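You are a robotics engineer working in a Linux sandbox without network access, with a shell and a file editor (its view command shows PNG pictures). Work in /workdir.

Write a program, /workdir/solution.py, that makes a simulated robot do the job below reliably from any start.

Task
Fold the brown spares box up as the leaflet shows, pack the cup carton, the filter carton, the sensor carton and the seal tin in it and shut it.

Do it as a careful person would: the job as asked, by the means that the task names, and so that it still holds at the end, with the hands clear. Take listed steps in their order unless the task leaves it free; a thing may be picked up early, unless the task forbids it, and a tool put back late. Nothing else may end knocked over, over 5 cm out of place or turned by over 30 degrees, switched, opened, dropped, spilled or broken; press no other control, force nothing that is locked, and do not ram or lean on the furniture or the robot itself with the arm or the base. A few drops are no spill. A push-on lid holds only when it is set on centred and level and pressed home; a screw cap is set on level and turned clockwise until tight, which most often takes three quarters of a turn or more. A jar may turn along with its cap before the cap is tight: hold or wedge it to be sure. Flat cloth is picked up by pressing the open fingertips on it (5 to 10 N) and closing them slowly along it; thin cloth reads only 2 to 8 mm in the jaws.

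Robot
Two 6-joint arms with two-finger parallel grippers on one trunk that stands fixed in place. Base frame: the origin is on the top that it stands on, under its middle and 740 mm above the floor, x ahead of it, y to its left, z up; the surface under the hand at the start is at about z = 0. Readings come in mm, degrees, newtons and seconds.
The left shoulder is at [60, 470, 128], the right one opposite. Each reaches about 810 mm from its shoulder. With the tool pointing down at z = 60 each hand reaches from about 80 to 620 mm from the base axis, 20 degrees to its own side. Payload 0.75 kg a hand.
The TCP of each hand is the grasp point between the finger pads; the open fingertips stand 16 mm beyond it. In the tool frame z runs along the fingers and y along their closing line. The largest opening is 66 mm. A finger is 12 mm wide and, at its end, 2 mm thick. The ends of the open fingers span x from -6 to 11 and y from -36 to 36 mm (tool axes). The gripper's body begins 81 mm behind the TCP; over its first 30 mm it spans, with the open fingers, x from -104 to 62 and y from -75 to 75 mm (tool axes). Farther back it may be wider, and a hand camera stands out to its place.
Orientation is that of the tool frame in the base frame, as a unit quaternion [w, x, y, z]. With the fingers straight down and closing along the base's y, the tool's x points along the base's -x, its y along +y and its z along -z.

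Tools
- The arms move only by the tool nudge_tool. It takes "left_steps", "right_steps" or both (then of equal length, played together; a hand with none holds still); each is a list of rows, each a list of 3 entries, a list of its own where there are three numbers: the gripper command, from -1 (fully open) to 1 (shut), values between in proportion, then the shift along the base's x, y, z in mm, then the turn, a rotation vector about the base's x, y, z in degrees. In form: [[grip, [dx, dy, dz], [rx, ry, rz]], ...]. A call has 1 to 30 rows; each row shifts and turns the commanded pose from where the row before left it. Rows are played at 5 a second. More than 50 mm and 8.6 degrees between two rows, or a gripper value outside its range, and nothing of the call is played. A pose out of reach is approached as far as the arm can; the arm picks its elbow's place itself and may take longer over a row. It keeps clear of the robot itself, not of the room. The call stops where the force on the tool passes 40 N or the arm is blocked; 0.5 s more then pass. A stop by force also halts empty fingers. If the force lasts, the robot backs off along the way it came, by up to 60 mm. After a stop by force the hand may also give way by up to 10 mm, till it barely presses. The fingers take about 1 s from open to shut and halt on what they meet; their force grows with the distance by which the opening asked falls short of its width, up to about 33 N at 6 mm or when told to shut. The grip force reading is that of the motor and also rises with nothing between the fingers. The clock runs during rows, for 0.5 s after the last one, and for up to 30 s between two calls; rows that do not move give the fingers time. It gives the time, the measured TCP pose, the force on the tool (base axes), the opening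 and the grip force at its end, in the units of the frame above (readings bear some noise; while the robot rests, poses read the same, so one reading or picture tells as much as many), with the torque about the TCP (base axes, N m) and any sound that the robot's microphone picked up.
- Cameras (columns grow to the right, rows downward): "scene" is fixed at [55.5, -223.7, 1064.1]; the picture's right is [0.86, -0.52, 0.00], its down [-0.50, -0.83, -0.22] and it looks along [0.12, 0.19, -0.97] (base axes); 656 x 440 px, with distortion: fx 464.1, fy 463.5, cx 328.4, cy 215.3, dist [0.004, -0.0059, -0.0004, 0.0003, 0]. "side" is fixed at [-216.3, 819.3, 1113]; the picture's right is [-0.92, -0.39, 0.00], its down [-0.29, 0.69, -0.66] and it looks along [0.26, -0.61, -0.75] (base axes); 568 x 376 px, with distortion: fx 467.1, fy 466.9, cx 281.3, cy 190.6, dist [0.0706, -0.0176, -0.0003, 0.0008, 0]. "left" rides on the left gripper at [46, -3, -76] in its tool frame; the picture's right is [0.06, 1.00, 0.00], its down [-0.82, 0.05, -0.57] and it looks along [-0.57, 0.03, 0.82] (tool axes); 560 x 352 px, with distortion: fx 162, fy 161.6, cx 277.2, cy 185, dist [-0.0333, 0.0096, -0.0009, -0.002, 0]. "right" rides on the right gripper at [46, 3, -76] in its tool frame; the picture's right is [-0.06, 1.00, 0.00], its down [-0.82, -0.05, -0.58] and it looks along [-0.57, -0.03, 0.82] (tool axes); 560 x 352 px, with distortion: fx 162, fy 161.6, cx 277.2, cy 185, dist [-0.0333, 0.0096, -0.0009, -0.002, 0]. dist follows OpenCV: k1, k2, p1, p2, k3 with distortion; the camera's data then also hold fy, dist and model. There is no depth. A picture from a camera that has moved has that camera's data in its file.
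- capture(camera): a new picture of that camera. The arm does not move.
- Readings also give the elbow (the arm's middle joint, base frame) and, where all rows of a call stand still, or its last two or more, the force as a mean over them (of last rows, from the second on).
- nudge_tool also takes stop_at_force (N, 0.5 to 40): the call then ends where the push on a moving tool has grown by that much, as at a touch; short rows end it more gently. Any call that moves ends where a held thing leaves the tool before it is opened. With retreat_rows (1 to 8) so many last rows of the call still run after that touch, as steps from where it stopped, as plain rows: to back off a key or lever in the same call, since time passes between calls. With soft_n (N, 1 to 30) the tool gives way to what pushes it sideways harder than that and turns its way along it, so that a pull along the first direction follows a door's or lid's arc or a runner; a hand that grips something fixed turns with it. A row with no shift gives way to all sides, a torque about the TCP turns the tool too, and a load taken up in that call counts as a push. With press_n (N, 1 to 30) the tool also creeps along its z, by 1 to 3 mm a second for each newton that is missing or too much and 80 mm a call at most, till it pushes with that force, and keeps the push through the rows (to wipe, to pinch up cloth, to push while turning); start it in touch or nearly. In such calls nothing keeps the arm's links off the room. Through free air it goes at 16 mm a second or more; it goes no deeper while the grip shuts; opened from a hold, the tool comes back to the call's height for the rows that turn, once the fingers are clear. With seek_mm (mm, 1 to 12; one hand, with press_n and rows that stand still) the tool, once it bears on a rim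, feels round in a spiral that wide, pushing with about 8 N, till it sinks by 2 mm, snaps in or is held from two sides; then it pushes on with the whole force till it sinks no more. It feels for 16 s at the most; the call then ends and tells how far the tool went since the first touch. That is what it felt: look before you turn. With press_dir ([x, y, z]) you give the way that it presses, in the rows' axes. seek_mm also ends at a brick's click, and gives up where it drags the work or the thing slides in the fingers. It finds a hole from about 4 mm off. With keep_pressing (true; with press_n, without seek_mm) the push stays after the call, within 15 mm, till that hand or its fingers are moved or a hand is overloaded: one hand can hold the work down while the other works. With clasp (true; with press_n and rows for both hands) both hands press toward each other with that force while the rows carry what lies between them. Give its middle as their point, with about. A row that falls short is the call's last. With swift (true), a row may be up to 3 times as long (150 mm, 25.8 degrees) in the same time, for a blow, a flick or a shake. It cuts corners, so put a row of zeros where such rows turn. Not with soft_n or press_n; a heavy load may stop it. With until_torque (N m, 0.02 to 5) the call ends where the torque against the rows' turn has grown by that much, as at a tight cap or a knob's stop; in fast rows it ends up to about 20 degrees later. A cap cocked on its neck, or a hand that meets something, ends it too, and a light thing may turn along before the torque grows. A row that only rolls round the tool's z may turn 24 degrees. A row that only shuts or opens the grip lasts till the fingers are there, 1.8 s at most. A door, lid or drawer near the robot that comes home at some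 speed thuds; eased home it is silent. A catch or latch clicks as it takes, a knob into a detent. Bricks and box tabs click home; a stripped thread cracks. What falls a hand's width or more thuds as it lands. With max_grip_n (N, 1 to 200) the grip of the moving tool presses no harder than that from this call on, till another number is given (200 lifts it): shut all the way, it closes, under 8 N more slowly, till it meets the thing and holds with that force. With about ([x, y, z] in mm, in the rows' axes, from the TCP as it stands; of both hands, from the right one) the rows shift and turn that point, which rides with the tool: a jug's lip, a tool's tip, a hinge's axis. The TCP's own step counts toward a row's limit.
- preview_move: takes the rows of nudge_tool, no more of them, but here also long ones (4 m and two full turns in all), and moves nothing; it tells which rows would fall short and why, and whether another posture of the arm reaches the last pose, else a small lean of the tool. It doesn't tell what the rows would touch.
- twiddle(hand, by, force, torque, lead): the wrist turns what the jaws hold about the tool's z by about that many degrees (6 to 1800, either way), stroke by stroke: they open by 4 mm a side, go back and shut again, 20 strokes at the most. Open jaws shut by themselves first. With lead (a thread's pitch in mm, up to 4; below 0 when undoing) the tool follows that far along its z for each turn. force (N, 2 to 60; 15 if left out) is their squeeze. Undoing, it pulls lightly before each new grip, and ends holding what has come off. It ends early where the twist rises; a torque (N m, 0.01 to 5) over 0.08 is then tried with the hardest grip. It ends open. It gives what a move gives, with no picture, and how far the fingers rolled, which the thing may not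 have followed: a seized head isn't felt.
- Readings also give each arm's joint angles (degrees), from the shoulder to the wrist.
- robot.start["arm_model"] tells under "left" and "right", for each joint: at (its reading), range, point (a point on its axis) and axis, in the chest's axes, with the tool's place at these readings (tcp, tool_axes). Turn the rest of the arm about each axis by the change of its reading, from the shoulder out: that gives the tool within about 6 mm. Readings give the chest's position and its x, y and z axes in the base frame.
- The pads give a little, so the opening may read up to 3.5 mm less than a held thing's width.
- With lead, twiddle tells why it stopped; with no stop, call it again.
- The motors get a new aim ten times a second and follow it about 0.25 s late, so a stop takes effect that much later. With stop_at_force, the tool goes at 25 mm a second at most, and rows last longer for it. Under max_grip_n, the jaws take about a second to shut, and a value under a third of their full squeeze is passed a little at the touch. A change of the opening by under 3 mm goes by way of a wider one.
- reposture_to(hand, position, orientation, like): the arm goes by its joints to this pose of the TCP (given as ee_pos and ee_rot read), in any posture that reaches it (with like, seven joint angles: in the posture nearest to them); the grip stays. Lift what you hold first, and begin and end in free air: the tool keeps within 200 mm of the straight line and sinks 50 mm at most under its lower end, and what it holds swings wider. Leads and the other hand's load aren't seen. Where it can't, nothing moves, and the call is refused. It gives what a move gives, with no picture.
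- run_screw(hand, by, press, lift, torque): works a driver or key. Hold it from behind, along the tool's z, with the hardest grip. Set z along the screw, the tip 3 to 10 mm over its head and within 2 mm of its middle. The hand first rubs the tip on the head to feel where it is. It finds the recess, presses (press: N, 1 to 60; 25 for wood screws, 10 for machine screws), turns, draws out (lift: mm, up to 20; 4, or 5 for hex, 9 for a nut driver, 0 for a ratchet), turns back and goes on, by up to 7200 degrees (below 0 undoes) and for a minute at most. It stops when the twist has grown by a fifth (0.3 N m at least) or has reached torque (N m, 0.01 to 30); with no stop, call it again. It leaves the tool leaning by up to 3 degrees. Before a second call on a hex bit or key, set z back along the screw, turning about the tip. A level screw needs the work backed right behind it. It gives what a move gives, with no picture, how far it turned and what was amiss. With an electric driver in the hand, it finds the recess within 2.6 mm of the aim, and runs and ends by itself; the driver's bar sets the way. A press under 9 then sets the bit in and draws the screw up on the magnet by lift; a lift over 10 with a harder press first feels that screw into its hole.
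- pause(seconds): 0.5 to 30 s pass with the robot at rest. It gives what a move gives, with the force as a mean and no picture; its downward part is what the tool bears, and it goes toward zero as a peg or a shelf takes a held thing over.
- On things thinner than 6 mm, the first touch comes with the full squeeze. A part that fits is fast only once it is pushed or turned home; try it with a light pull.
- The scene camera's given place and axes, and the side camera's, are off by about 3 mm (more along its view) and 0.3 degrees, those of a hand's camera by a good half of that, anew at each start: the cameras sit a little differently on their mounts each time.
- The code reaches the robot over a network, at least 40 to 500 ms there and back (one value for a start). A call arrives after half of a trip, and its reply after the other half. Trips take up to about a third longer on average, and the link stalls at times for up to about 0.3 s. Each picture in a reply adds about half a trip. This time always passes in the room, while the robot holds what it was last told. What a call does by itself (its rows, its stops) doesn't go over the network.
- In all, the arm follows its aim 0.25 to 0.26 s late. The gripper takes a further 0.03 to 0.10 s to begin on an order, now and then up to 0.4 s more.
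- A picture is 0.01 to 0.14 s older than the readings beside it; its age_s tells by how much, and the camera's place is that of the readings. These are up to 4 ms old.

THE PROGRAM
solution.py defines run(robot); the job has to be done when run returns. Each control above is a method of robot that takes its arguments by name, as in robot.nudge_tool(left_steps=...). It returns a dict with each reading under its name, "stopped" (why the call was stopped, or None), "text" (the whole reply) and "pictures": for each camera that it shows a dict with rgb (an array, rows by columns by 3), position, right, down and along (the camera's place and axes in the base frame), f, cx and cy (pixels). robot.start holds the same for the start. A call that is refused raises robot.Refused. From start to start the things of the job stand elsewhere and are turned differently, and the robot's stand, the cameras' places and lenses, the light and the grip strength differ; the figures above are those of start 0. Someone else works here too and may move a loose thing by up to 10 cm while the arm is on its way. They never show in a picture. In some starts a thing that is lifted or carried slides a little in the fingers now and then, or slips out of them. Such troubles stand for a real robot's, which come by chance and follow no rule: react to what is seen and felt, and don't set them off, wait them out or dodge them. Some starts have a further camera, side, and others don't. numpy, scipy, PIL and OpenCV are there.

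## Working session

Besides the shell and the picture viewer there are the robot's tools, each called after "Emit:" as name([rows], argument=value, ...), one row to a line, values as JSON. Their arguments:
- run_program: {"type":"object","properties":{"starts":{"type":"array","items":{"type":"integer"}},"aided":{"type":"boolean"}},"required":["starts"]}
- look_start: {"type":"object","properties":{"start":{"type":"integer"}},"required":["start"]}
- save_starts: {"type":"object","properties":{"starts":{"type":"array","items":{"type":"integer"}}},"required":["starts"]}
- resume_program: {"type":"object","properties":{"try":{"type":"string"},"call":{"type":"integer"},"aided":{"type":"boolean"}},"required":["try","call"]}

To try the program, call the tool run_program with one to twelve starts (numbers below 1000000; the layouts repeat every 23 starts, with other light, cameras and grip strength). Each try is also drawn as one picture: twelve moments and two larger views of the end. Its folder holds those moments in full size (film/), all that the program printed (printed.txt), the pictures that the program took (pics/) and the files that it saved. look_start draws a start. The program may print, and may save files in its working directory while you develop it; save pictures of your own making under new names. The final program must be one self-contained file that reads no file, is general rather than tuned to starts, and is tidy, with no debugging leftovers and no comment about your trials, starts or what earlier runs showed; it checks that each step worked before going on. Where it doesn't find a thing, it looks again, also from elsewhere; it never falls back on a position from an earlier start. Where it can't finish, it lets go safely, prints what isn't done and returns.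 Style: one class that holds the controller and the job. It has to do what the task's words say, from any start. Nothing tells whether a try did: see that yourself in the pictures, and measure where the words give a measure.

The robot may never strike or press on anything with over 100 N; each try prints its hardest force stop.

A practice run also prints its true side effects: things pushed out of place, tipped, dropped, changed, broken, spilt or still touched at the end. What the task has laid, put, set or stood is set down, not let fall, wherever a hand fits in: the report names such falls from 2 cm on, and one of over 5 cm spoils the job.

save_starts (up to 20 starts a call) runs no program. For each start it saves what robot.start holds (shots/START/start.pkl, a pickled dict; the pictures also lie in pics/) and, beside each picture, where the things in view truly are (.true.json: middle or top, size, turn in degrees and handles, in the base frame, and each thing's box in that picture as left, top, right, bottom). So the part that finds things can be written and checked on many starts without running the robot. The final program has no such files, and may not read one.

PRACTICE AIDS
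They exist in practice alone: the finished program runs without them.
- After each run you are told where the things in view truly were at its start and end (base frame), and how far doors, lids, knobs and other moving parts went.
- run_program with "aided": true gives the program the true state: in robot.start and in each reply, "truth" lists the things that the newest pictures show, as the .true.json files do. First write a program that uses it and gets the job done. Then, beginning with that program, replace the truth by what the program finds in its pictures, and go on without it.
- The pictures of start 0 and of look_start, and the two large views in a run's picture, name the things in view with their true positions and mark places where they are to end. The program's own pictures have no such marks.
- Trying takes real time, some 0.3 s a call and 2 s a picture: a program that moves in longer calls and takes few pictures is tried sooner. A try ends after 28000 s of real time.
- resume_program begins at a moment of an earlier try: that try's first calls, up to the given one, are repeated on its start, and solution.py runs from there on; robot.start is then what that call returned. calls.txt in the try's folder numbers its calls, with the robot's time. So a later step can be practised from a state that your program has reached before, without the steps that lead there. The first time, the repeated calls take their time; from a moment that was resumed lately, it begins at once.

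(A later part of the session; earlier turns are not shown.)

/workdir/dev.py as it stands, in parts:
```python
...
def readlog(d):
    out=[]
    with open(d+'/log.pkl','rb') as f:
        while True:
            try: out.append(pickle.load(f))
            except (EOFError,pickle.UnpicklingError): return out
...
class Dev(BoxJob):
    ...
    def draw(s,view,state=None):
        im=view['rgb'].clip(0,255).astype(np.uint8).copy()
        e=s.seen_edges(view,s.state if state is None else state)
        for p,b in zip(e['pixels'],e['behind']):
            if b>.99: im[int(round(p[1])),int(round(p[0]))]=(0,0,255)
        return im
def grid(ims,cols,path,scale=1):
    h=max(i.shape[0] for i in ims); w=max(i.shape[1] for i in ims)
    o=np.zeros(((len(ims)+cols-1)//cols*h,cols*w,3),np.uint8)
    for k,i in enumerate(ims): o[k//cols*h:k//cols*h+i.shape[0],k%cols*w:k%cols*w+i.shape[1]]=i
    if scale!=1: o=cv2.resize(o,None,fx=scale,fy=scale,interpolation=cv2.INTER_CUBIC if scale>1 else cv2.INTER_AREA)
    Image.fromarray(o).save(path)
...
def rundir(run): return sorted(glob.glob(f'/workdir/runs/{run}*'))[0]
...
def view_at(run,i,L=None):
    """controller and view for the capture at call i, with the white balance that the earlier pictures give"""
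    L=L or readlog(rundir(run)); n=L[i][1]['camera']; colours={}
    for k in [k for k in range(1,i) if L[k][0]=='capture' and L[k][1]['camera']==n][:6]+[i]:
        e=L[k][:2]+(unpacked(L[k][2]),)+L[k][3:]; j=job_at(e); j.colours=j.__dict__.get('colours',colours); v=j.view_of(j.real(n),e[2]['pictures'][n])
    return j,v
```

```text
truly, parts that move: brown spares box inner wall turns from 90 (shut) to 0 (open) degrees: 0 at the start, 0 to 109.2 on the way, 98 at the end; brown spares box wall top turns from 90 (shut) to 0 (open) degrees: -0 at the start, -0.1 to 98.5 on the way, 81 at the end; brown spares box right front ear turns from 90 (shut) to 0 (open) degrees: -0 at the start, -17.6 to 137.5 on the way, 89.6 at the end; brown spares box front wall turns from 90 (shut) to 0 (open) degrees: -0 at the start, -0 to 90.7 on the way, 89.5 at the end; brown spares box right side turns from 90 (shut) to 0 (open) degrees: 0 at the start, 0 to 142.4 on the way, 89.7 at the end; brown spares box left front ear turns from 90 (shut) to 0 (open) degrees: -0 at the start, -16.1 to 136.4 on the way, 89.6 at the end; brown spares box left side turns from 90 (shut) to 0 (open) degrees: 0 at the start, 0 to 141.8 on the way, 89.7 at the end; brown spares box right back ear turns from 90 (shut) to 0 (open) degrees: 0 at the start, -17.6 to 138.5 on the way, 89.4 at the end

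start 180: the program ran to its end; ended at 1319 s after 642 calls; force stops 5, the hardest at 40 N; side effects: none; picture: runs/059_start180/film.png
truly, at the start (base frame, mm): brown spares box middle [146.0, -144.0, 2.0], turned -165.0 degrees; cup carton middle [134.0, 312.0, 15.0], turned -42.0 degrees; brown spares box inside top [146.0, -146.0, 3.0], turned -165.0 degrees; filter carton middle [195.0, 250.0, 14.0], turned -51.0 degrees; sensor carton middle [72.0, 254.0, 14.0], turned -49.0 degrees; seal tin middle [132.0, 190.0, 14.0], turned -46.0 degrees; brown spares box lid flap middle [217.0, -407.0, 2.0], turned to 0.0 degrees (shut 90.0, open 0.0); brown spares box left lid wing middle [301.0, -298.0, 2.0], turned to 0.0 degrees (shut 90.0, open 0.0); brown spares box lid middle [194.0, -324.0, 2.0], turned to 0.0 degrees (shut 90.0, open 0.0); brown spares box left back ear middle [287.0, -205.0, 2.0], turned to 0.0 degrees (shut 90.0, open 0.0); spares tray middle [132.0, 252.0, 6.0], turned -46.0 degrees; brown spares box back wall middle [171.0, -237.0, 2.0], turned to -0.0 degrees (shut 90.0, open 0.0); brown spares box right lid wing middle [89.0, -355.0, 2.0], turned to 0.0 degrees (shut 90.0, open 0.0); brown spares box left side middle [262.0, -113.0, 2.0], turned to 0.0 degrees (shut 90.0, open 0.0); brown spares box right back ear middle [54.0, -267.0, 2.0], turned to 0.0 degrees (shut 90.0, open 0.0)
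truly, at the end (base frame, mm): brown spares box middle [201.0, 11.0, 2.0], turned 180.0 degrees; cup carton middle [237.0, -15.0, 14.0], turned -177.0 degrees; brown spares box inside top [201.0, 10.0, 3.0], turned 180.0 degrees; filter carton middle [158.0, -17.0, 13.0], turned -1.0 degrees; sensor carton middle [241.0, 39.0, 13.0], turned 1.0 degrees; seal tin middle [162.0, 36.0, 13.0], turned -133.0 degrees; brown spares box lid flap middle [201.0, -107.0, 180.0], turned to 61.6 degrees (shut 90.0, open 0.0); brown spares box left lid wing middle [298.0, -91.0, 109.0], turned to 73.6 degrees (shut 90.0, open 0.0); brown spares box lid middle [201.0, -107.0, 103.0], turned to 28.3 degrees (shut 90.0, open 0.0); spares tray middle [132.0, 252.0, 6.0], turned -46.0 degrees; brown spares box wall top middle [201.0, 80.0, 50.0], turned to 80.4 degrees (shut 90.0, open 0.0); brown spares box left back ear middle [271.0, -59.0, 26.0], turned to 85.7 degrees (shut 90.0, open 0.0); brown spares box right lid wing middle [111.0, -90.0, 109.0], turned to 96.9 degrees (shut 90.0, open 0.0); brown spares box front wall middle [201.0, 83.0, 26.0], turned to 89.5 degrees (shut 90.0, open 0.0); brown spares box inner wall middle [201.0, 76.0, 27.0], turned to 98.6 degrees (shut 90.0, open 0.0); brown spares box back wall middle [201.0, -76.0, 20.0], turned to 48.7 degrees (shut 90.0, open 0.0)
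truly, parts that move: brown spares box lid flap turns from 90 (shut) to 0 (open) degrees: 0 at the start, -19.3 to 107 on the way, 61.6 at the end; brown spares box left lid wing turns from 90 (shut) to 0 (open) degrees: 0 at the start, 0 to 139.5 on the way, 73.6 at the end; brown spares box lid turns from 90 (shut) to 0 (open) degrees: 0 at the start, -0.2 to 52.8 on the way, 28.3 at the end; brown spares box left back ear turns from 90 (shut) to 0 (open) degrees: 0 at the start, -25.2 to 137.9 on the way, 85.7 at the end; brown spares box back wall turns from 90 (shut) to 0 (open) degrees: -0 at the start, -1.6 to 91.4 on the way, 48.7 at the end; brown spares box right lid wing turns from 90 (shut) to 0 (open) degrees: 0 at the start, -0.5 to 166.1 on the way, 96.9 at the end; brown spares box left side turns from 90 (shut) to 0 (open) degrees: 0 at the start, -0.1 to 145.1 on the way, 88.7 at the end; brown spares box right back ear turns from 90 (shut) to 0 (open) degrees: 0 at the start, -27.9 to 137.4 on the way, 85.8 at the end
Stopped, because stopped in row 2 (right hand): the force on the tool passed its limit at 40 N (the readings are from after the stop); the commanded pose is now the measured one. Not done: shut the lid.

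start 181: the program ran to its end; ended at 1039 s after 517 calls; force stops 0; side effects: none; picture: runs/059_start181/film.png
truly, at the start (base frame, mm): brown spares box middle [135.0, 146.0, 2.0], turned -3.0 degrees; cup carton middle [259.0, -284.0, 15.0], turned -176.0 degrees; brown spares box inside top [135.0, 148.0, 3.0], turned -3.0 degrees; filter carton middle [172.0, -286.0, 14.0], turned 175.0 degrees; sensor carton middle [259.0, -199.0, 14.0], turned 177.0 degrees; seal tin middle [172.0, -199.0, 14.0], turned -180.0 degrees; leaflet middle [494.0, 149.0, 133.0], turned -99.0 degrees; brown spares box right front ear middle [250.0, 43.0, 2.0], turned to -0.0 degrees (shut 90.0, open 0.0); brown spares box right side middle [255.0, 141.0, 2.0], turned to 0.0 degrees (shut 90.0, open 0.0); brown spares box right back ear middle [260.0, 236.0, 2.0], turned to 0.0 degrees (shut 90.0, open 0.0); brown spares box front wall middle [130.0, 51.0, 2.0], turned to -0.0 degrees (shut 90.0, open 0.0); brown spares box wall top middle [129.0, 23.0, 2.0], turned to -0.0 degrees (shut 90.0, open 0.0); brown spares box inner wall middle [128.0, -3.0, 2.0], turned to 0.0 degrees (shut 90.0, open 0.0); brown spares box back wall middle [139.0, 242.0, 2.0], turned to -0.0 degrees (shut 90.0, open 0.0); spares tray middle [216.0, -241.0, 6.0], turned -180.0 degrees; brown spares box right lid wing middle [254.0, 330.0, 2.0], turned to 0.0 degrees (shut 90.0, open 0.0)
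truly, at the end (base frame, mm): brown spares box middle [195.0, -14.0, 2.0], turned 5.0 degrees; brown spares box inside top [195.0, -12.0, 3.0], turned 5.0 degrees; leaflet middle [494.0, 149.0, 133.0], turned -99.0 degrees; spares tray middle [216.0, -241.0, 6.0], turned -180.0 degrees; brown spares box wall top middle [201.0, -82.0, 50.0], turned to 86.1 degrees (shut 90.0, open 0.0); brown spares box right back ear middle [259.0, 60.0, 26.0], turned to 89.4 degrees (shut 90.0, open 0.0); brown spares box front wall middle [201.0, -85.0, 26.0], turned to 89.4 degrees (shut 90.0, open 0.0); brown spares box inner wall middle [200.0, -78.0, 26.0], turned to 93.0 degrees (shut 90.0, open 0.0); brown spares box lid flap middle [200.0, -74.0, 24.0], turned to 84.7 degrees (shut 90.0, open 0.0); brown spares box back wall middle [189.0, 59.0, 26.0], turned to 87.6 degrees (shut 90.0, open 0.0)
truly, parts that move: brown spares box right front ear turns from 90 (shut) to 0 (open) degrees: -0 at the start, -20.1 to 136.4 on the way, 89.6 at the end; brown spares box right side turns from 90 (shut) to 0 (open) degrees: 0 at the start, -0.1 to 143.4 on the way, 89.7 at the end; brown spares box right back ear turns from 90 (shut) to 0 (open) degrees: 0 at the start, -20.1 to 136.9 on the way, 89.4 at the end; brown spares box front wall turns from 90 (shut) to 0 (open) degrees: -0 at the start, -0.4 to 90.7 on the way, 89.4 at the end; brown spares box wall top turns from 90 (shut) to 0 (open) degrees: -0 at the start, -0.1 to 98.7 on the way, 86.1 at the end; brown spares box inner wall turns from 90 (shut) to 0 (open) degrees: 0 at the start, 0 to 104.1 on the way, 93 at the end; brown spares box back wall turns from 90 (shut) to 0 (open) degrees: -0 at the start, -1.1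 to 90.5 on the way, 87.6 at the end; brown spares box right lid wing turns from 90 (shut) to 0 (open) degrees: 0 at the start, -0.2 to 165 on the way, 95.6 at the end

start 182: the program ran to its end; ended at 1080 s after 517 calls; force stops 0; side effects: none; picture: runs/059_start182/film.png
truly, at the start (base frame, mm): brown spares box middle [205.0, 77.0, 2.0], turned -1.0 degrees; cup carton middle [273.0, -243.0, 15.0], turned -143.0 degrees; brown spares box inside top [205.0, 78.0, 3.0], turned -1.0 degrees; filter carton middle [200.0, -291.0, 14.0], turned -152.0 degrees; sensor carton middle [227.0, -172.0, 14.0], turned -150.0 degrees; seal tin middle [153.0, -218.0, 14.0], turned -147.0 degrees; brown spares box right front ear middle [324.0, -22.0, 2.0], turned to -0.0 degrees (shut 90.0, open 0.0); brown spares box front wall middle [203.0, -19.0, 2.0], turned to -0.0 degrees (shut 90.0, open 0.0); brown spares box wall top middle [203.0, -46.0, 2.0], turned to -0.0 degrees (shut 90.0, open 0.0); brown spares box right side middle [326.0, 75.0, 2.0], turned to 0.0 degrees (shut 90.0, open 0.0); brown spares box inner wall middle [203.0, -73.0, 2.0], turned to 0.0 degrees (shut 90.0, open 0.0); brown spares box right back ear middle [327.0, 170.0, 2.0], turned to 0.0 degrees (shut 90.0, open 0.0); leaflet middle [488.0, 150.0, 133.0], turned -77.0 degrees; brown spares box left front ear middle [83.0, -19.0, 2.0], turned to -0.0 degrees (shut 90.0, open 0.0); brown spares box back wall middle [206.0, 172.0, 2.0], turned to -0.0 degrees (shut 90.0, open 0.0); brown spares box left side middle [84.0, 78.0, 2.0], turned to 0.0 degrees (shut 90.0, open 0.0)
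truly, at the end (base frame, mm): brown spares box middle [189.0, -6.0, 2.0], turned 5.0 degrees; brown spares box inside top [189.0, -4.0, 3.0], turned 5.0 degrees; leaflet middle [488.0, 150.0, 133.0], turned -77.0 degrees; spares tray middle [213.0, -231.0, 6.0], turned -147.0 degrees; brown spares box right back ear middle [253.0, 68.0, 26.0], turned to 89.4 degrees (shut 90.0, open 0.0); brown spares box wall top middle [195.0, -74.0, 50.0], turned to 80.5 degrees (shut 90.0, open 0.0); brown spares box front wall middle [195.0, -78.0, 26.0], turned to 89.5 degrees (shut 90.0, open 0.0); brown spares box inner wall middle [195.0, -71.0, 27.0], turned to 98.5 degrees (shut 90.0, open 0.0); brown spares box lid flap middle [194.0, -66.0, 26.0], turned to 85.7 degrees (shut 90.0, open 0.0); brown spares box back wall middle [183.0, 66.0, 26.0], turned to 87.5 degrees (shut 90.0, open 0.0); brown spares box right lid wing middle [279.0, 6.0, 30.0], turned to 93.9 degrees (shut 90.0, open 0.0)
truly, parts that move: brown spares box right front ear turns from 90 (shut) to 0 (open) degrees: -0 at the start, -14.5 to 138.2 on the way, 89.6 at the end; brown spares box front wall turns from 90 (shut) to 0 (open) degrees: -0 at the start, -0 to 90.7 on the way, 89.5 at the end; brown spares box wall top turns from 90 (shut) to 0 (open) degrees: -0 at the start, -0.1 to 98.5 on the way, 80.5 at the end; brown spares box right side turns from 90 (shut) to 0 (open) degrees: 0 at the start, 0 to 141.5 on the way, 89.7 at the end; brown spares box inner wall turns from 90 (shut) to 0 (open) degrees: 0 at the start, 0 to 108.3 on the way, 98.5 at the end; brown spares box right back ear turns from 90 (shut) to 0 (open) degrees: 0 at the start, -14.5 to 138.8 on the way, 89.4 at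 the end; brown spares box left front ear turns from 90 (shut) to 0 (open) degrees: -0 at the start, -17.8 to 138.2 on the way, 89.8 at the end; brown spares box back wall turns from 90 (shut) to 0 (open) degrees: -0 at the start, -1.2 to 90.5 on the way, 87.5 at the end

start 183: the program ran to its end; ended at 1092 s after 553 calls; force stops 0; side effects: none; picture: runs/059_start183/film.png
truly, at the start (base frame, mm): brown spares box middle [174.0, 99.0, 2.0], turned -21.0 degrees; cup carton middle [139.0, -197.0, 15.0], turned 27.0 degrees; brown spares box inside top [175.0, 101.0, 3.0], turned -21.0 degrees; filter carton middle [219.0, -163.0, 14.0], turned 18.0 degrees; sensor carton middle [171.0, -276.0, 14.0], turned 20.0 degrees; seal tin middle [252.0, -243.0, 14.0], turned 23.0 degrees; brown spares box right front ear middle [252.0, -35.0, 2.0], turned to -0.0 degrees (shut 90.0, open 0.0); brown spares box right side middle [287.0, 56.0, 2.0], turned to 0.0 degrees (shut 90.0, open 0.0); brown spares box front wall middle [140.0, 10.0, 2.0], turned to -0.0 degrees (shut 90.0, open 0.0); brown spares box right back ear middle [320.0, 145.0, 2.0], turned to 0.0 degrees (shut 90.0, open 0.0); brown spares box wall top middle [130.0, -16.0, 2.0], turned to -0.0 degrees (shut 90.0, open 0.0); leaflet middle [490.0, 124.0, 133.0], turned -85.0 degrees; brown spares box inner wall middle [121.0, -41.0, 2.0], turned to 0.0 degrees (shut 90.0, open 0.0); brown spares box back wall middle [208.0, 189.0, 2.0], turned to -0.0 degrees (shut 90.0, open 0.0); spares tray middle [195.0, -220.0, 6.0], turned 23.0 degrees; brown spares box right lid wing middle [344.0, 237.0, 2.0], turned to 0.0 degrees (shut 90.0, open 0.0)
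truly, at the end (base frame, mm): brown spares box middle [194.0, -8.0, 2.0], turned 3.0 degrees; brown spares box inside top [194.0, -6.0, 3.0], turned 3.0 degrees; leaflet middle [490.0, 124.0, 133.0], turned -85.0 degrees; spares tray middle [195.0, -221.0, 6.0], turned 23.0 degrees; brown spares box right back ear middle [260.0, 65.0, 26.0], turned to 89.4 degrees (shut 90.0, open 0.0); brown spares box wall top middle [198.0, -76.0, 50.0], turned to 81.4 degrees (shut 90.0, open 0.0); brown spares box front wall middle [199.0, -80.0, 26.0], turned to 89.5 degrees (shut 90.0, open 0.0); brown spares box inner wall middle [198.0, -72.0, 27.0], turned to 97.6 degrees (shut 90.0, open 0.0); brown spares box lid flap middle [198.0, -68.0, 26.0], turned to 85.5 degrees (shut 90.0, open 0.0); brown spares box back wall middle [190.0, 65.0, 26.0], turned to 87.5 degrees (shut 90.0, open 0.0)
truly, parts that move: brown spares box right front ear turns from 90 (shut) to 0 (open) degrees: -0 at the start, -19.4 to 137.7 on the way, 89.6 at the end; brown spares box right side turns from 90 (shut) to 0 (open) degrees: 0 at the start, -0.1 to 143.1 on the way, 89.7 at the end; brown spares box front wall turns from 90 (shut) to 0 (open) degrees: -0 at the start, -0 to 90.7 on the way, 89.5 at the end; brown spares box right back ear turns from 90 (shut) to 0 (open) degrees: 0 at the start, -19.4 to 138 on the way, 89.4 at the end; brown spares box wall top turns from 90 (shut) to 0 (open) degrees: -0 at the start, -0.2 to 98.5 on the way, 81.4 at the end; brown spares box inner wall turns from 90 (shut) to 0 (open) degrees: 0 at the start, 0 to 105.9 on the way, 97.6 at the end; brown spares box back wall turns from 90 (shut) to 0 (open) degrees: -0 at the start, -1.1 to 90.5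 on the way, 87.5 at the end; brown spares box right lid wing turns from 90 (shut) to 0 (open) degrees: 0 at the start, 0 to 163.8 on the way, 94.9 at the end

start 184: the program ran to its end; ended at 1165 s after 535 calls; force stops 0; side effects: none; picture: runs/059_start184/film.png
truly, at the start (base frame, mm): brown spares box middle [159.0, 139.0, 2.0], turned 18.0 degrees; cup carton middle [87.0, -313.0, 15.0], turned 79.0 degrees; brown spares box inside top [158.0, 140.0, 3.0], turned 18.0 degrees; filter carton middle [108.0, -228.0, 14.0], turned 70.0 degrees; sensor carton middle [169.0, -335.0, 14.0], turned 72.0 degrees; seal tin middle [192.0, -251.0, 14.0], turned 75.0 degrees; brown spares box right lid wing middle [207.0, 352.0, 2.0], turned to 0.0 degrees (shut 90.0, open 0.0); spares tray middle [139.0, -282.0, 6.0], turned 75.0 degrees; brown spares box right back ear middle [245.0, 266.0, 2.0], turned to 0.0 degrees (shut 90.0, open 0.0); brown spares box right side middle [274.0, 175.0, 2.0], turned to 0.0 degrees (shut 90.0, open 0.0); brown spares box lid flap middle [77.0, 398.0, 2.0], turned to 0.0 degrees (shut 90.0, open 0.0); brown spares box lid middle [103.0, 316.0, 2.0], turned to 0.0 degrees (shut 90.0, open 0.0); brown spares box back wall middle [130.0, 230.0, 2.0], turned to -0.0 degrees (shut 90.0, open 0.0); leaflet middle [486.0, 77.0, 133.0], turned -90.0 degrees
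truly, at the end (base frame, mm): brown spares box middle [193.0, -14.0, 2.0], turned 3.0 degrees; brown spares box inside top [193.0, -13.0, 3.0], turned 3.0 degrees; leaflet middle [486.0, 77.0, 133.0], turned -90.0 degrees; spares tray middle [139.0, -282.0, 6.0], turned 75.0 degrees; brown spares box wall top middle [197.0, -83.0, 50.0], turned to 85.2 degrees (shut 90.0, open 0.0); brown spares box right back ear middle [258.0, 58.0, 26.0], turned to 89.4 degrees (shut 90.0, open 0.0); brown spares box front wall middle [197.0, -86.0, 26.0], turned to 89.4 degrees (shut 90.0, open 0.0); brown spares box inner wall middle [196.0, -79.0, 27.0], turned to 93.9 degrees (shut 90.0, open 0.0); brown spares box lid flap middle [196.0, -75.0, 27.0], turned to 85.9 degrees (shut 90.0, open 0.0); brown spares box back wall middle [188.0, 58.0, 26.0], turned to 87.5 degrees (shut 90.0, open 0.0); brown spares box right side middle [289.0, -9.0, 26.0], turned to 89.9 degrees (shut 90.0, open 0.0)
truly, parts that move: brown spares box right lid wing turns from 90 (shut) to 0 (open) degrees: 0 at the start, 0 to 164 on the way, 95.2 at the end; brown spares box right back ear turns from 90 (shut) to 0 (open) degrees: 0 at the start, -14 to 138.2 on the way, 89.4 at the end; brown spares box right side turns from 90 (shut) to 0 (open) degrees: 0 at the start, -0.1 to 141.3 on the way, 89.9 at the end; brown spares box lid flap turns from 90 (shut) to 0 (open) degrees: 0 at the start, -13.7 to 127.5 on the way, 85.9 at the end; brown spares box lid turns from 90 (shut) to 0 (open) degrees: 0 at the start, -0.2 to 94.2 on the way, 93.8 at the end; brown spares box back wall turns from 90 (shut) to 0 (open) degrees: -0 at the start, -2.1 to 90.6 on the way, 87.5 at the end; brown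 spares box right front ear turns from 90 (shut) to 0 (open) degrees: -0 at the start, -14.1 to 136.7 on the way, 89.6 at the end; brown spares box left back ear turns from 90 (shut) to 0 (open) degrees: 0 at the start, -25 to 138.9 on the way, 89.4 at the end
```

```bash
cd /workdir && for d in runs/059_*; do echo == ${d: -3} $(grep "TROUBLE\|CRASH\|DROP" $d/out.txt | cut -c1-90 | tr '\n' ';'); done; grep -n "STEP 11" -A60 runs/059_start180/out.txt | grep -v "look for" | cut -c1-170 | head -50
```

```text
== 173 [451] TROUBLE the filter carton is not where it was seen;[495] TROUBLE the filter carton is not where it was seen;
== 174
== 175
== 176 [356] TROUBLE a wing does not stay square;
== 177
== 178
== 179
== 180 [478] TROUBLE stopped in row 3 (right hand): the force on the tool passed its limit at 40 ;[506] TROUBLE stopped in row 4 (right hand): the force on the tool passed its limit at 40 ;[548] TROUBLE stopped in row 3 (right hand): the force on the tool passed its limit at 40 ;[590] TROUBLE stopped in row 3 (right hand): the force on the tool passed its limit at 40 ;[632] TROUBLE stopped in row 2 (right hand): the force on the tool passed its limit at 40 ;
== 181
== 182
== 183 [100] TROUBLE the side did not come up;
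== 184
76:[286] STEP 11 fold_wing - t 607 box [185.  -14.3   2.1]
77-[286] make_room [185.  -14.3   2.1] (np.float64(17.479019662809122), array([197. ,  15.7,  -7.9]))
78-[287] choose right 20.0 (1,) None
79-[293]   look r [-2.7  0.7 -1.7] moved 3 cpu 0.3 dbox [-0.1 -0.3 -0.2] flap 3/-1 be- 78/84 be+ 78/87
80-[302]   look r [-1.3  2.   3.1] moved 2 cpu 0.3 dbox [ 1.2 -0.1 -0.3] flap 3/-1 be- 78/84 be+ 78/87
81-[302] choose left 20.0 (1, 28) [0. 0.]
82-[310]   look l [ 0.  -1.2 -2. ] moved 1 cpu 0.3 dbox [ 0.1  0.5 -0.6] flap 3/-1 be- 78/84 be+ 78/87
83-[316] choose left 20.0 (1, 42) None
84-[321]   look l [ 1.3  4.1 -3.4] moved 3 cpu 0.3 dbox [-0.8  0.5 -0.4] flap 3/-8 be- 78/84 be+ 78/87
85-[323] STOP stopped in row 16 (right hand): the held thing left the tool; the commanded pose is now the measured one [('fold_wing', 30), ('move', 4)]
86-[324] STOP stopped in row 1 (right hand): the held thing left the tool; the commanded pose is now the measured one [('fold_wing', 30), ('move', 4)]
87-[330]   look l [-4.  -0.9  1.3] moved 2 cpu 0.6 dbox [-1.8  0.5 -0.4] flap 2/-8 be- 78/84 be+ 78/87
88-[330]   done back 36/34 lid 21/nan w- 97/97
89-[330] STEP 12 fold_wing + t 721 box [193.2  11.5  -8.4]
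90-[330] choose left 20.0 (-1, 28) None
91-[336]   look l [-1.9 -0.5 -1.8] moved 1 cpu 0.3 dbox [-0.8  0.5 -0.2] flap 2/-8 be- 78/84 be+ 78/87
92-[342] choose left 20.0 (-1, 33) None
93-[346]   look l [-1.6 -1.8 -0.9] moved 4 cpu 0.3 dbox [ 1.8 -0.1  0.5] flap 2/-5 be- 78/84 be+ 78/87
94-[354]   look l [32.4 -9.1  0.9] moved 21 cpu 0.5 dbox [-0.3  1.1 -0.7] flap 2/-5 be- 78/84 be+ 78/87 w+ 95/82
95-[354]   done back 35/35 lid 22/nan w+ 95/82
96-[354] STEP 13 fold_flap t 792 box [179.7  16.1  -2.7]
97-[355] choose right 20.0 (1,) None
98-[362]   look r [-1.1  0.2 -1.4] moved 1 cpu 0.3 dbox [ 1.4  0.4 -0.4] flap 2/-5 be- 78/84 be+ 78/87 w+ 96/82
99-[371]   look r [2.  2.5 0.9] moved 3 cpu 0.3 dbox [-1.1  0.7 -0.4] flap 2/-5 be- 78/84 be+ 78/87 w+ 97/82
100-[371] choose left 20.0 (1, 40) [30. 10.]
101-[379]   look l [-0.5 -4.6  4. ] moved 2 cpu 0.3 dbox [-0.9  0.8  0.1] flap 2/-5 be- 78/84 be+ 78/87
102-[388]   look l [ 2.   0.7 -1. ] moved 3 cpu 0.6 dbox [-0.4  0.6 -0.1] be- 78/83 be+ 78/86
103-[388]   done back 34/33 lid 21/22 flap 62/62
104-[388] STEP 14 pack cup carton t 859 box [191.6  -1.4   3.9]
105-[389] choose right 16.0 (1, np.float64(-140.90182250346422), 0, -15, 0) None
107-[401]   look r [-0.1  1.3  0.9] moved 1 cpu 0.3 dbox [-1.   1.1  0. ] be- 79/83 fe+ 86/90 be+ 78/86
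109-[408] STEP 15 pack filter carton t 902 box [191.   -1.9   4. ]
110-[409] choose right 19.0 (1, np.float64(-132.02224557400962), -180, 0, 0) None
112-[419]   look r [-0.8  1.  -1.2] moved 0 cpu 0.3 dbox [-0.9  0.2  0. ] fe- 86/90 be- 79/83 be+ 78/86
114-[426] STEP 16 pack sensor carton t 936 box [191.1  -1.8   4. ]
115-[427] choose right 16.0 (1, np.float64(47.99088827987916), 0, 15, 0) None
117-[438]   look r [-1.1 -0.4  0.6] moved 2 cpu 0.3 dbox [0.7 0.9 0.3] be- 79/83 fe+ 86/90 be+ 77/86
119-[445] STEP 17 pack seal tin t 977 box [192.7  -1.1   4.3]
120-[446] choose right 20.0 (1, -180, -90, 0, 0) None
122-[456]   look r [-0.8  2.  -0.7] moved 3 cpu 0.6 dbox [-0.2  0.7 -0.2] be- 79/83 be+ 77/86
124-[463] STEP 18 shut t 1017 box [192.8  -3.3   3.8]
125-[464] choose right 20.0 (-1, 0) None
126-[468]   look r [ 0.2  2.3 -1.6] moved 1 cpu 0.6 dbox [-0.1  0.1 -0.1] be- 78/83 be+ 77/86
127-[471]   look moved 1 cpu 0.6 dbox [-0.2  0.9 -0.2] be- 78/83 be+ 77/86
128-[471] choose left 20.0 (-1, 0) None
129-[476]   look l [-0.7 -3.4  0.5] moved 1 cpu 0.5 dbox [ 0.2  0.4 -0.1] 
130-[478] STOP stopped in row 3 (right hand): the force on the tool passed its limit at 40 N (the readings are from after the [('shut', 26), ('move', 4)]
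131-[478] TROUBLE stopped in row 3 (right hand): the force on the tool passed its limit at 40 N (the readings are from after the stop); the commanded pose is now the meas
132-[490]   look moved 9 cpu 1.0 dbox [3.4 1.8 0.7] be+ 77/86 w+ 85/79
```

```bash
cd /workdir && python3 show.py 059_start180 330 354 | cut -c1-200; echo; python3 show.py 059_start176 326 357 | cut -c1-200; grep -n "STEP 12" -A30 runs/059_start176/out.txt | grep -v "look for" | cut -c1-150 | head -20; python3 - <<'EOF'
import sys; sys.path.insert(0,'/workdir')
from dev import *
L=readlog(rundir('059_start180'))
ims=[]
for i in range(342,355):
    if L[i][0]=='capture':
        j,v=view_at('059_start180',i,L); n=[k for k in range(i,400) if L[k][0]=='nudge_tool'][0]; j.state=L[n][3]['state']; ims.append(j.draw(v)); print(i,v['name'])
grid(ims,2,'tmp/v.png')
EOF
```

```text
331 are2.approach11.travel4.reposture5 box[195 11 -8 0]
332 ing27.prepare2.approach11.travel38 l [-97.1 204.3 260.8] err[-239 18 111] F[-5 6 -8] w45.6 box[195 11 -8 0] lid=26
333 ing27.prepare2.approach11.travel38 l [144.8 190.1 143.1] err[3 3 -6] F[3 0 4] w45.6 box[195 11 -8 0]
335 e2.approach12.look4.capture2.wait1 box[195 11 -8 0]
337 fold_wing27.twist2 l [116.6 161.7 105.5] err[1 1 -2] F[15 -4 -1] w45.6 box[195 11 -8 0]
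338 fold_wing27.twist3 l [115. 160.1 104.8] err[-1 -1 -3] F[9 -2 0] w1.7 box[195 11 -8 0] lid=24
339 fold_wing27.twist5 l [79.6 143.5 116.3] err[7 -6 1] F[9 -9 2] w1.7 box[192 13 -9 0] w+=120
340 fold_wing27.twist5 l [73.1 150.1 112.5] err[0 1 -3] F[8 -8 1] w1.7 box[191 14 -10 0] back=32 flap=-16 w+=139
341 fold_wing27.twist6.wait1 box[191 14 -10 1]
342 fold_wing27.twist8 l [100.8 149. 167.5] err[2 4 -3] F[-1 0 -6] w21.9 box[193 16 -9 0] back=34 flap=-5 w+=82
343 ing28.prepare2.approach11.travel38 l [102.1 187.4 129.6] err[2 -1 -3] F[13 -1 -3] w58.7 box[193 16 -9 0]
345 e2.approach12.look4.capture2.wait1 box[193 16 -9 0]
347 fold_wing29 l [84. 153.8 106.7] err[1 0 0] F[2 1 4] w58.7 box[193 16 -9 0] lid=22
348 fold_wing30 l [67.9 161.2 99.6] err[-1 1 -2] F[-4 2 0] w9.1 box[180 15 -2 0] lid=23
349 fold_wing31.wait1 box[180 15 -2 0]
350 fold_wing32 l [99.2 191.3 128.7] err[1 3 -1] F[-1 -1 -7] w51.1 box[180 15 -2 0]
353 fold_wing34.look4.capture2.wait1 box[180 15 -2 0]

326 fold_wing30 l [-70.9 160.8 101.6] err[-2 2 -3] F[-2 -2 1] w8.6 r [-30.2 0.9 6.2] err[-2 -3 2] F[0 0 1] w0.0 box[207 11 -1 0] w-=166 STOP
327 fold_wing31.wait1 box[207 11 -1 0]
328 fold_wing32 l [-96.8 188.7 130.] err[2 0 -1] F[0 -11 0] w50.4 box[209 8 -3 0] w-=96 be+=85
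331 fold_wing34.look4.capture2.wait1 box[209 8 -3 0]
333 are2.approach11.travel4.reposture5 box[209 8 -3 0] s+=89
334 ing27.prepare2.approach11.travel38 l [-84.9 185.1 264.] err[-227 -11 120] F[-4 8 -9] w45.3 box[209 8 -3 0]
335 ing27.prepare2.approach11.travel38 l [147.8 195.2 140.1] err[6 -1 -3] F[2 0 4] w45.3 box[209 8 -3 0]
337 e2.approach12.look4.capture2.wait1 box[209 8 -3 0]
339 fold_wing27.twist2 l [117.9 166.4 99.4] err[2 -1 -5] F[2 -1 6] w45.3 box[209 8 -3 0]
340 fold_wing27.twist3 l [116.3 165.6 98.6] err[0 -2 -6] F[-1 0 1] w2.0 box[209 8 -3 0] back=36
341 fold_wing27.twist5 l [79.8 150.5 111.5] err[7 -5 -2] F[8 -11 0] w2.1 box[208 14 -5 0] lid=17 w+=121
342 fold_wing27.twist5 l [74.3 157.6 108.2] err[1 2 -5] F[9 -9 1] w2.1 box[208 14 -5 0] lid=13 flap=-22 w+=139
343 fold_wing27.twist6.wait1 box[207 14 -5 1]
344 fold_wing27.twist8 l [102.3 160.2 164.1] err[4 3 -4] F[0 -1 -8] w22.2 box[207 15 -4 0] back=40 flap=-10 w+=82
345 ing28.prepare2.approach11.travel38 l [101.8 196.7 124.1] err[2 1 -2] F[2 1 5] w58.6 box[207 15 -4 0]
347 e2.approach12.look4.capture2.wait1 box[207 15 -4 0]
349 fold_wing29 l [82.3 156.2 106.1] err[0 -1 0] F[-1 1 4] w58.6 box[207 15 -4 0]
350 fold_wing30 l [70.4 164.7 100.9] err[1 2 0] F[-8 3 -1] w8.5 box[195 14 1 0] lid=15
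351 fold_wing31.wait1 box[195 14 1 0]
352 fold_wing32 l [99.1 196.2 121.9] err[1 3 -4] F[-1 0 -8] w50.8 box[194 13 1 0]
355 fold_wing34.look4.capture2.wait1 box[194 13 1 0]
357 back_off11.reposture5 box[194 13 1 0]
89:[332] STEP 12 fold_wing + t 666 box [205.6   9.9  -3.2]
90-[332] choose left 20.0 (-1, 28) None
91-[338]   look l [-1.4  0.7  0.8] moved 2 cpu 0.3 dbox [-4.7  0.1 -0.5] rim 82/87 inner 97/92 be- 79/84
92-[344] choose left 20.0 (-1, 33) None
93-[348]   look l [-3.6 -2.8  0. ] moved 7 cpu 0.3 dbox [-4.9 -1.4 -1.2] rim 82/87 inner 97/92 flap -1/-10 be- 79/85 w+ 85/82
94-[356]   look l [ 28.9 -13.2  -0.5] moved 18 cpu 0.6 dbox [-3.5 -0.8 -0.4] rim 82/87 inner 97/92 flap -1/-10 be- 79/85 w+ 87/82
95-[356] TROUBLE a wing does not stay square
96-[364]   look moved 1 cpu 0.6 dbox [-3.9 -1.  -0.4] rim 82/87 flap -1/-10 w+ 86/82
109-[366] choose left 20.0 (-1, 33) [-30.   0.]
110-[374]   look l [0.1 3.6 0.6] moved 3 cpu 0.3 dbox [-5.5 -2.  -0.7] rim 82/87 inner 97/92 flap -2/-10 be- 79/85 w+ 86/82
111-[376] STOP stopped in row 16 (right hand): the held thing left the tool; the commanded pose is now the measured one [('fold_wing', 30), ('move', 4
112-[377] STOP stopped in row 1 (right hand): the held thing left the tool; the commanded pose is now the measured one [('fold_wing', 30), ('move', 4)
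113-[383]   look l [ 5.1 -2.4 -1.1] moved 4 cpu 0.6 dbox [-4.9 -1.6 -0.2] rim 82/87 inner 97/92 flap -2/-10 be- 79/85
114-[383]   done back 38/38 lid 15/nan w+ 96/94
115-[383] STEP 13 fold_flap t 784 box [188.1   9.4   1.8]
116-[383] choose left 20.0 (1, 40) [-30.  10.]
117-[395]   look l [ 4.8 -3.9  3.3] moved 2 cpu 0.3 dbox [-4.2 -1.5  0.4] rim 82/87 inner 97/92 flap -1/-10 be- 79/85
118-[404]   look l [0.3 3.9 1.4] moved 1 cpu 0.6 dbox [-4.5 -0.3 -0.4] rim 82/87 inner 97/92 be- 79/84
119-[404]   done back 37/34 lid 13/16 flap 66/64
344 scene
346 left
351 scene
352 side
354 left
```

View /workdir/tmp/v.png

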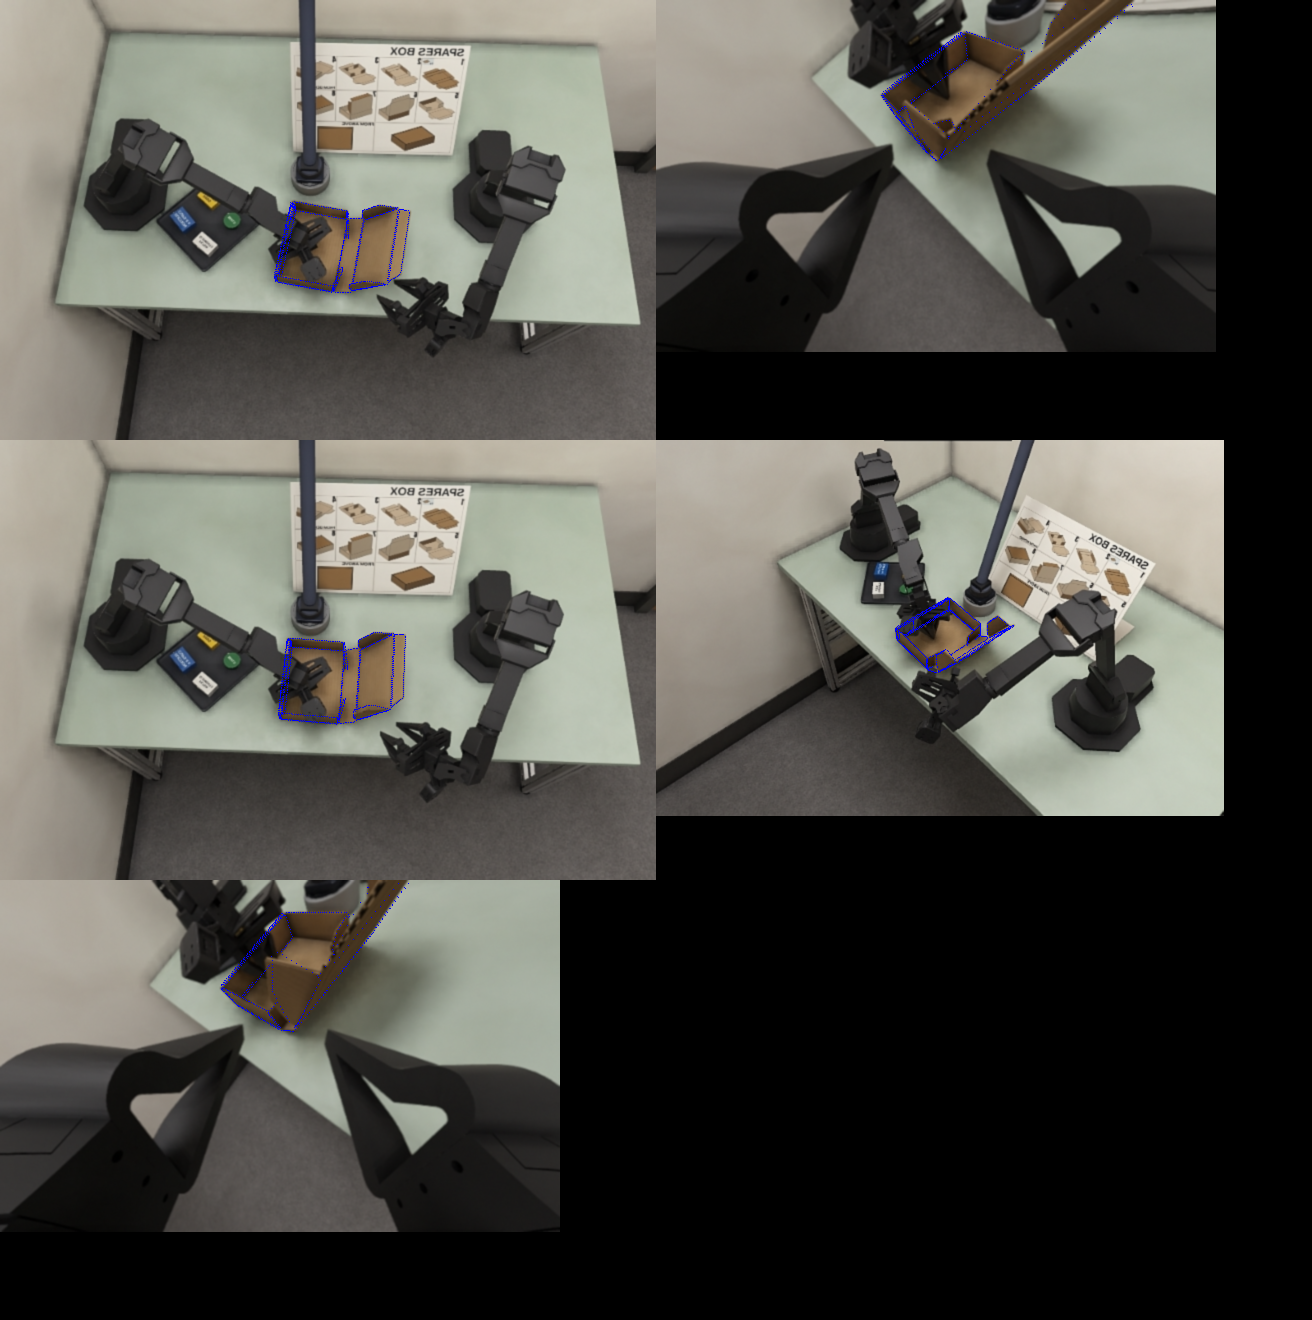

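```bash
cd /workdir && grep -n "STEP 15" -A75 runs/059_start173/out.txt | grep -v "look for \(cup\|sensor\|seal\)" | cut -c1-140 | head -40; grep -n "TROUBLE" -B14 -A8 runs/059_start183/out.txt | grep -v "look for" | cut -c1-140; python3 show.py 059_start183 80 100 | cut -c1-160; python3 - <<'EOF'
import sys; sys.path.insert(0,'/workdir')
from dev import *
L=readlog(rundir('059_start173'))
c=[i for i in range(400,452) if L[i][0]=='capture' and L[i][1]['camera']=='right' and any(x[0]=='spot_spare' for x in L[i][4])][-4:]
print(c)
grid([view_at('059_start173',i,L)[1]['rgb'].clip(0,255).astype(np.uint8) for i in c],2,'tmp/v.png')
EOF
```

```text
110:[415] STEP 15 pack filter carton t 824 box [191.9  -2.    4.3]
111-[416] choose right 16.0 (1, np.float64(-259.3061700361519), -180, 15, 0) None
112-[419]   look for filter carton right 0.06 164 -261 (54.0, 34.0, 20.0)
114-[423]   look for filter carton scene 0.94 166 -265 (54.0, 34.0, 20.0)
117-[423] choose right 16.0 (1, np.float64(-259.3061700361519), -180, 15, 0) None
118-[426]   look for filter carton right 0.26 160 -265 (54.0, 34.0, 20.0)
120-[430]   look for filter carton scene 0.94 166 -265 (54.0, 34.0, 20.0)
123-[430] choose right 16.0 (1, np.float64(-259.3061700361519), -180, 15, 0) None
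124-[433]   look for filter carton right 0.2 161 -265 (54.0, 34.0, 20.0)
126-[437]   look for filter carton scene 0.94 166 -265 (54.0, 34.0, 20.0)
129-[437] choose right 16.0 (1, np.float64(-259.3061700361519), -180, 15, 0) None
130-[440]   look for filter carton right 0.07 166 -263 (54.0, 34.0, 20.0)
132-[444]   look for filter carton scene 0.94 166 -265 (54.0, 34.0, 20.0)
135-[444] choose right 16.0 (1, np.float64(-259.3061700361519), -180, 15, 0) None
136-[447]   look for filter carton right 0.06 165 -264 (54.0, 34.0, 20.0)
138-[451]   look for filter carton scene 0.94 166 -265 (54.0, 34.0, 20.0)
141-[451] TROUBLE the filter carton is not where it was seen
142-[457]   look moved 1 cpu 0.3 dbox [ 3.1  0.2 -0.6] flap 66/62 be+ 77/84 w- 100/96
146-[459]   look for filter carton scene 0.94 166 -265 (54.0, 34.0, 20.0)
147-[459]   look for filter carton scene 0.7 162 -261 (54.0, 20.0, 34.0)
148-[459]   look for filter carton scene 0.66 153 -244 (34.0, 20.0, 54.0)
155-[460] choose right 16.0 (1, np.float64(-259.3659068500888), -180, 15, 0) None
156-[463]   look for filter carton right 0.32 161 -265 (54.0, 34.0, 20.0)
157-[463]   look for filter carton right 0.3 153 -256 (54.0, 20.0, 34.0)
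158-[463]   look for filter carton right 0.43 156 -252 (34.0, 20.0, 54.0)
162-[467]   look for filter carton scene 0.94 166 -265 (54.0, 34.0, 20.0)
163-[467]   look for filter carton scene 0.7 162 -261 (54.0, 20.0, 34.0)
164-[467]   look for filter carton scene 0.66 153 -244 (34.0, 20.0, 54.0)
171-[467] choose right 16.0 (1, np.float64(-259.3659068500888), -180, 15, 0) None
172-[470]   look for filter carton right 0.11 161 -266 (54.0, 34.0, 20.0)
173-[470]   look for filter carton right 0.29 162 -254 (54.0, 20.0, 34.0)
174-[470]   look for filter carton right 0.38 161 -247 (34.0, 20.0, 54.0)
178-[474]   look for filter carton scene 0.94 166 -265 (54.0, 34.0, 20.0)
179-[474]   look for filter carton scene 0.7 162 -261 (54.0, 20.0, 34.0)
180-[474]   look for filter carton scene 0.66 153 -244 (34.0, 20.0, 54.0)
17-[58]   peck [99.  95.5  2.4] 5.0 53.2
18-[66]   look l [ 0.9  1.7 -0.8] moved 2 cpu 0.4 dbox [ 0.8 -0.1 -0. ] 
19-[66] choose left 20.0 (1, 25.0) None
20-[70]   look l [ 1.   1.  -1.2] moved 0 cpu 0.2 dbox [ 0.6 -0.4  0. ] 
21-[81]   look l [1.8 0.8 1.7] moved 2 cpu 0.5 dbox [ 1.3 -0.5 -0.6] 
22-[81]   done s+ 85/84
23-[81] STEP 3 fold_side - t 146 box [203.3  93.5  -0.6]
24-[81] choose left 14.0 (1,) None
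25-[85]   look l [-0.6  0.2  0.1] moved 0 cpu 0.2 dbox [ 1.1 -0.6 -0.6] 
26-[87]   peck [-95.1  96.9   4.9] 4.0 65.2
27-[89]   peck [-97.8  97.5   4.5] 4.9 56.8
28-[91]   peck [-99.7  98.5   1.8] 4.9 53.7
29-[93] STOP stopped in row 9 (left hand): the held thing left the tool; the commanded pose is now the measured one [('fold_side', 17), ('st
30-[100]   look l [ 6.4  2.7 -0.6] moved 4 cpu 0.4 dbox [ 0.8 -0.1 -0.3] 
31:[100] TROUBLE the side did not come up
32-[111]   look moved 0 cpu 0.3 dbox [ 1.8 -0.4 -0.3] 
80 fold_side26.look4.capture2.wait1 box[202 94 0 0] s+=84 fe+=-7 be+=-7
82 ide12.prepare2.approach11.travel38 l [-128. 93.7 51.4] err[-1 -1 2] F[3 -11 -1] w66.0 box[202 94 0 0]
84 e2.approach12.look4.capture2.wait1 box[202 94 0 0]
86 fold_side17.start_side13 l [-127.9 94.7 16.6] err[-1 0 2] F[0 -1 5] w66.0 box[202 94 0 0]
87 ld_side17.start_side14.enter_slit7 l [-127.6 97. 7.7] err[-1 2 2] F[-1 3 20] w65.2 box[202 94 0 0]
88 d_side17.start_side14.enter_slit13 l [-127.4 93.6 15.2] err[-1 -1 2] F[-1 0 -9] w66.0 box[202 94 0 0]
89 ld_side17.start_side14.enter_slit7 l [-126.1 97.5 6.9] err[1 2 0] F[1 0 16] w56.8 box[202 94 0 0]
90 d_side17.start_side14.enter_slit13 l [-126.2 94.9 15.5] err[1 0 2] F[0 0 -8] w56.9 box[202 94 0 0]
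91 ld_side17.start_side14.enter_slit7 l [-126.4 98.6 4.1] err[0 4 -2] F[0 2 16] w53.7 box[202 94 0 0]
92 fold_side17.start_side17 l [-121.4 98.6 3.] err[0 0 2] F[1 -1 -4] w41.4 box[202 94 0 0]
93 fold_side17.start_side19 l [-118. 93.6 6.3] err[-6 -1 -14] F[4 -8 3] w29.0 box[200 94 1 0] be-=2 STOP
94 fold_side17.start_side19 l [-111.8 96.2 19.9] err[1 1 -1] F[-7 7 3] w29.8 r [-1.9 -59.1 4.8] err[-5 -3 -2] F[-1 -1 21] w0.1 box[200 94 1 0] be-=-0
95 fold_side17.start_side20.wait1 box[200 94 1 0]
96 fold_side17.start_side21 l [-87.6 96.2 40.8] err[0 1 -1] F[-2 1 -7] w51.5 box[200 94 1 0]
99 .start_side23.look4.capture2.wait1 box[200 94 1 0]
[426, 433, 440, 447]
```

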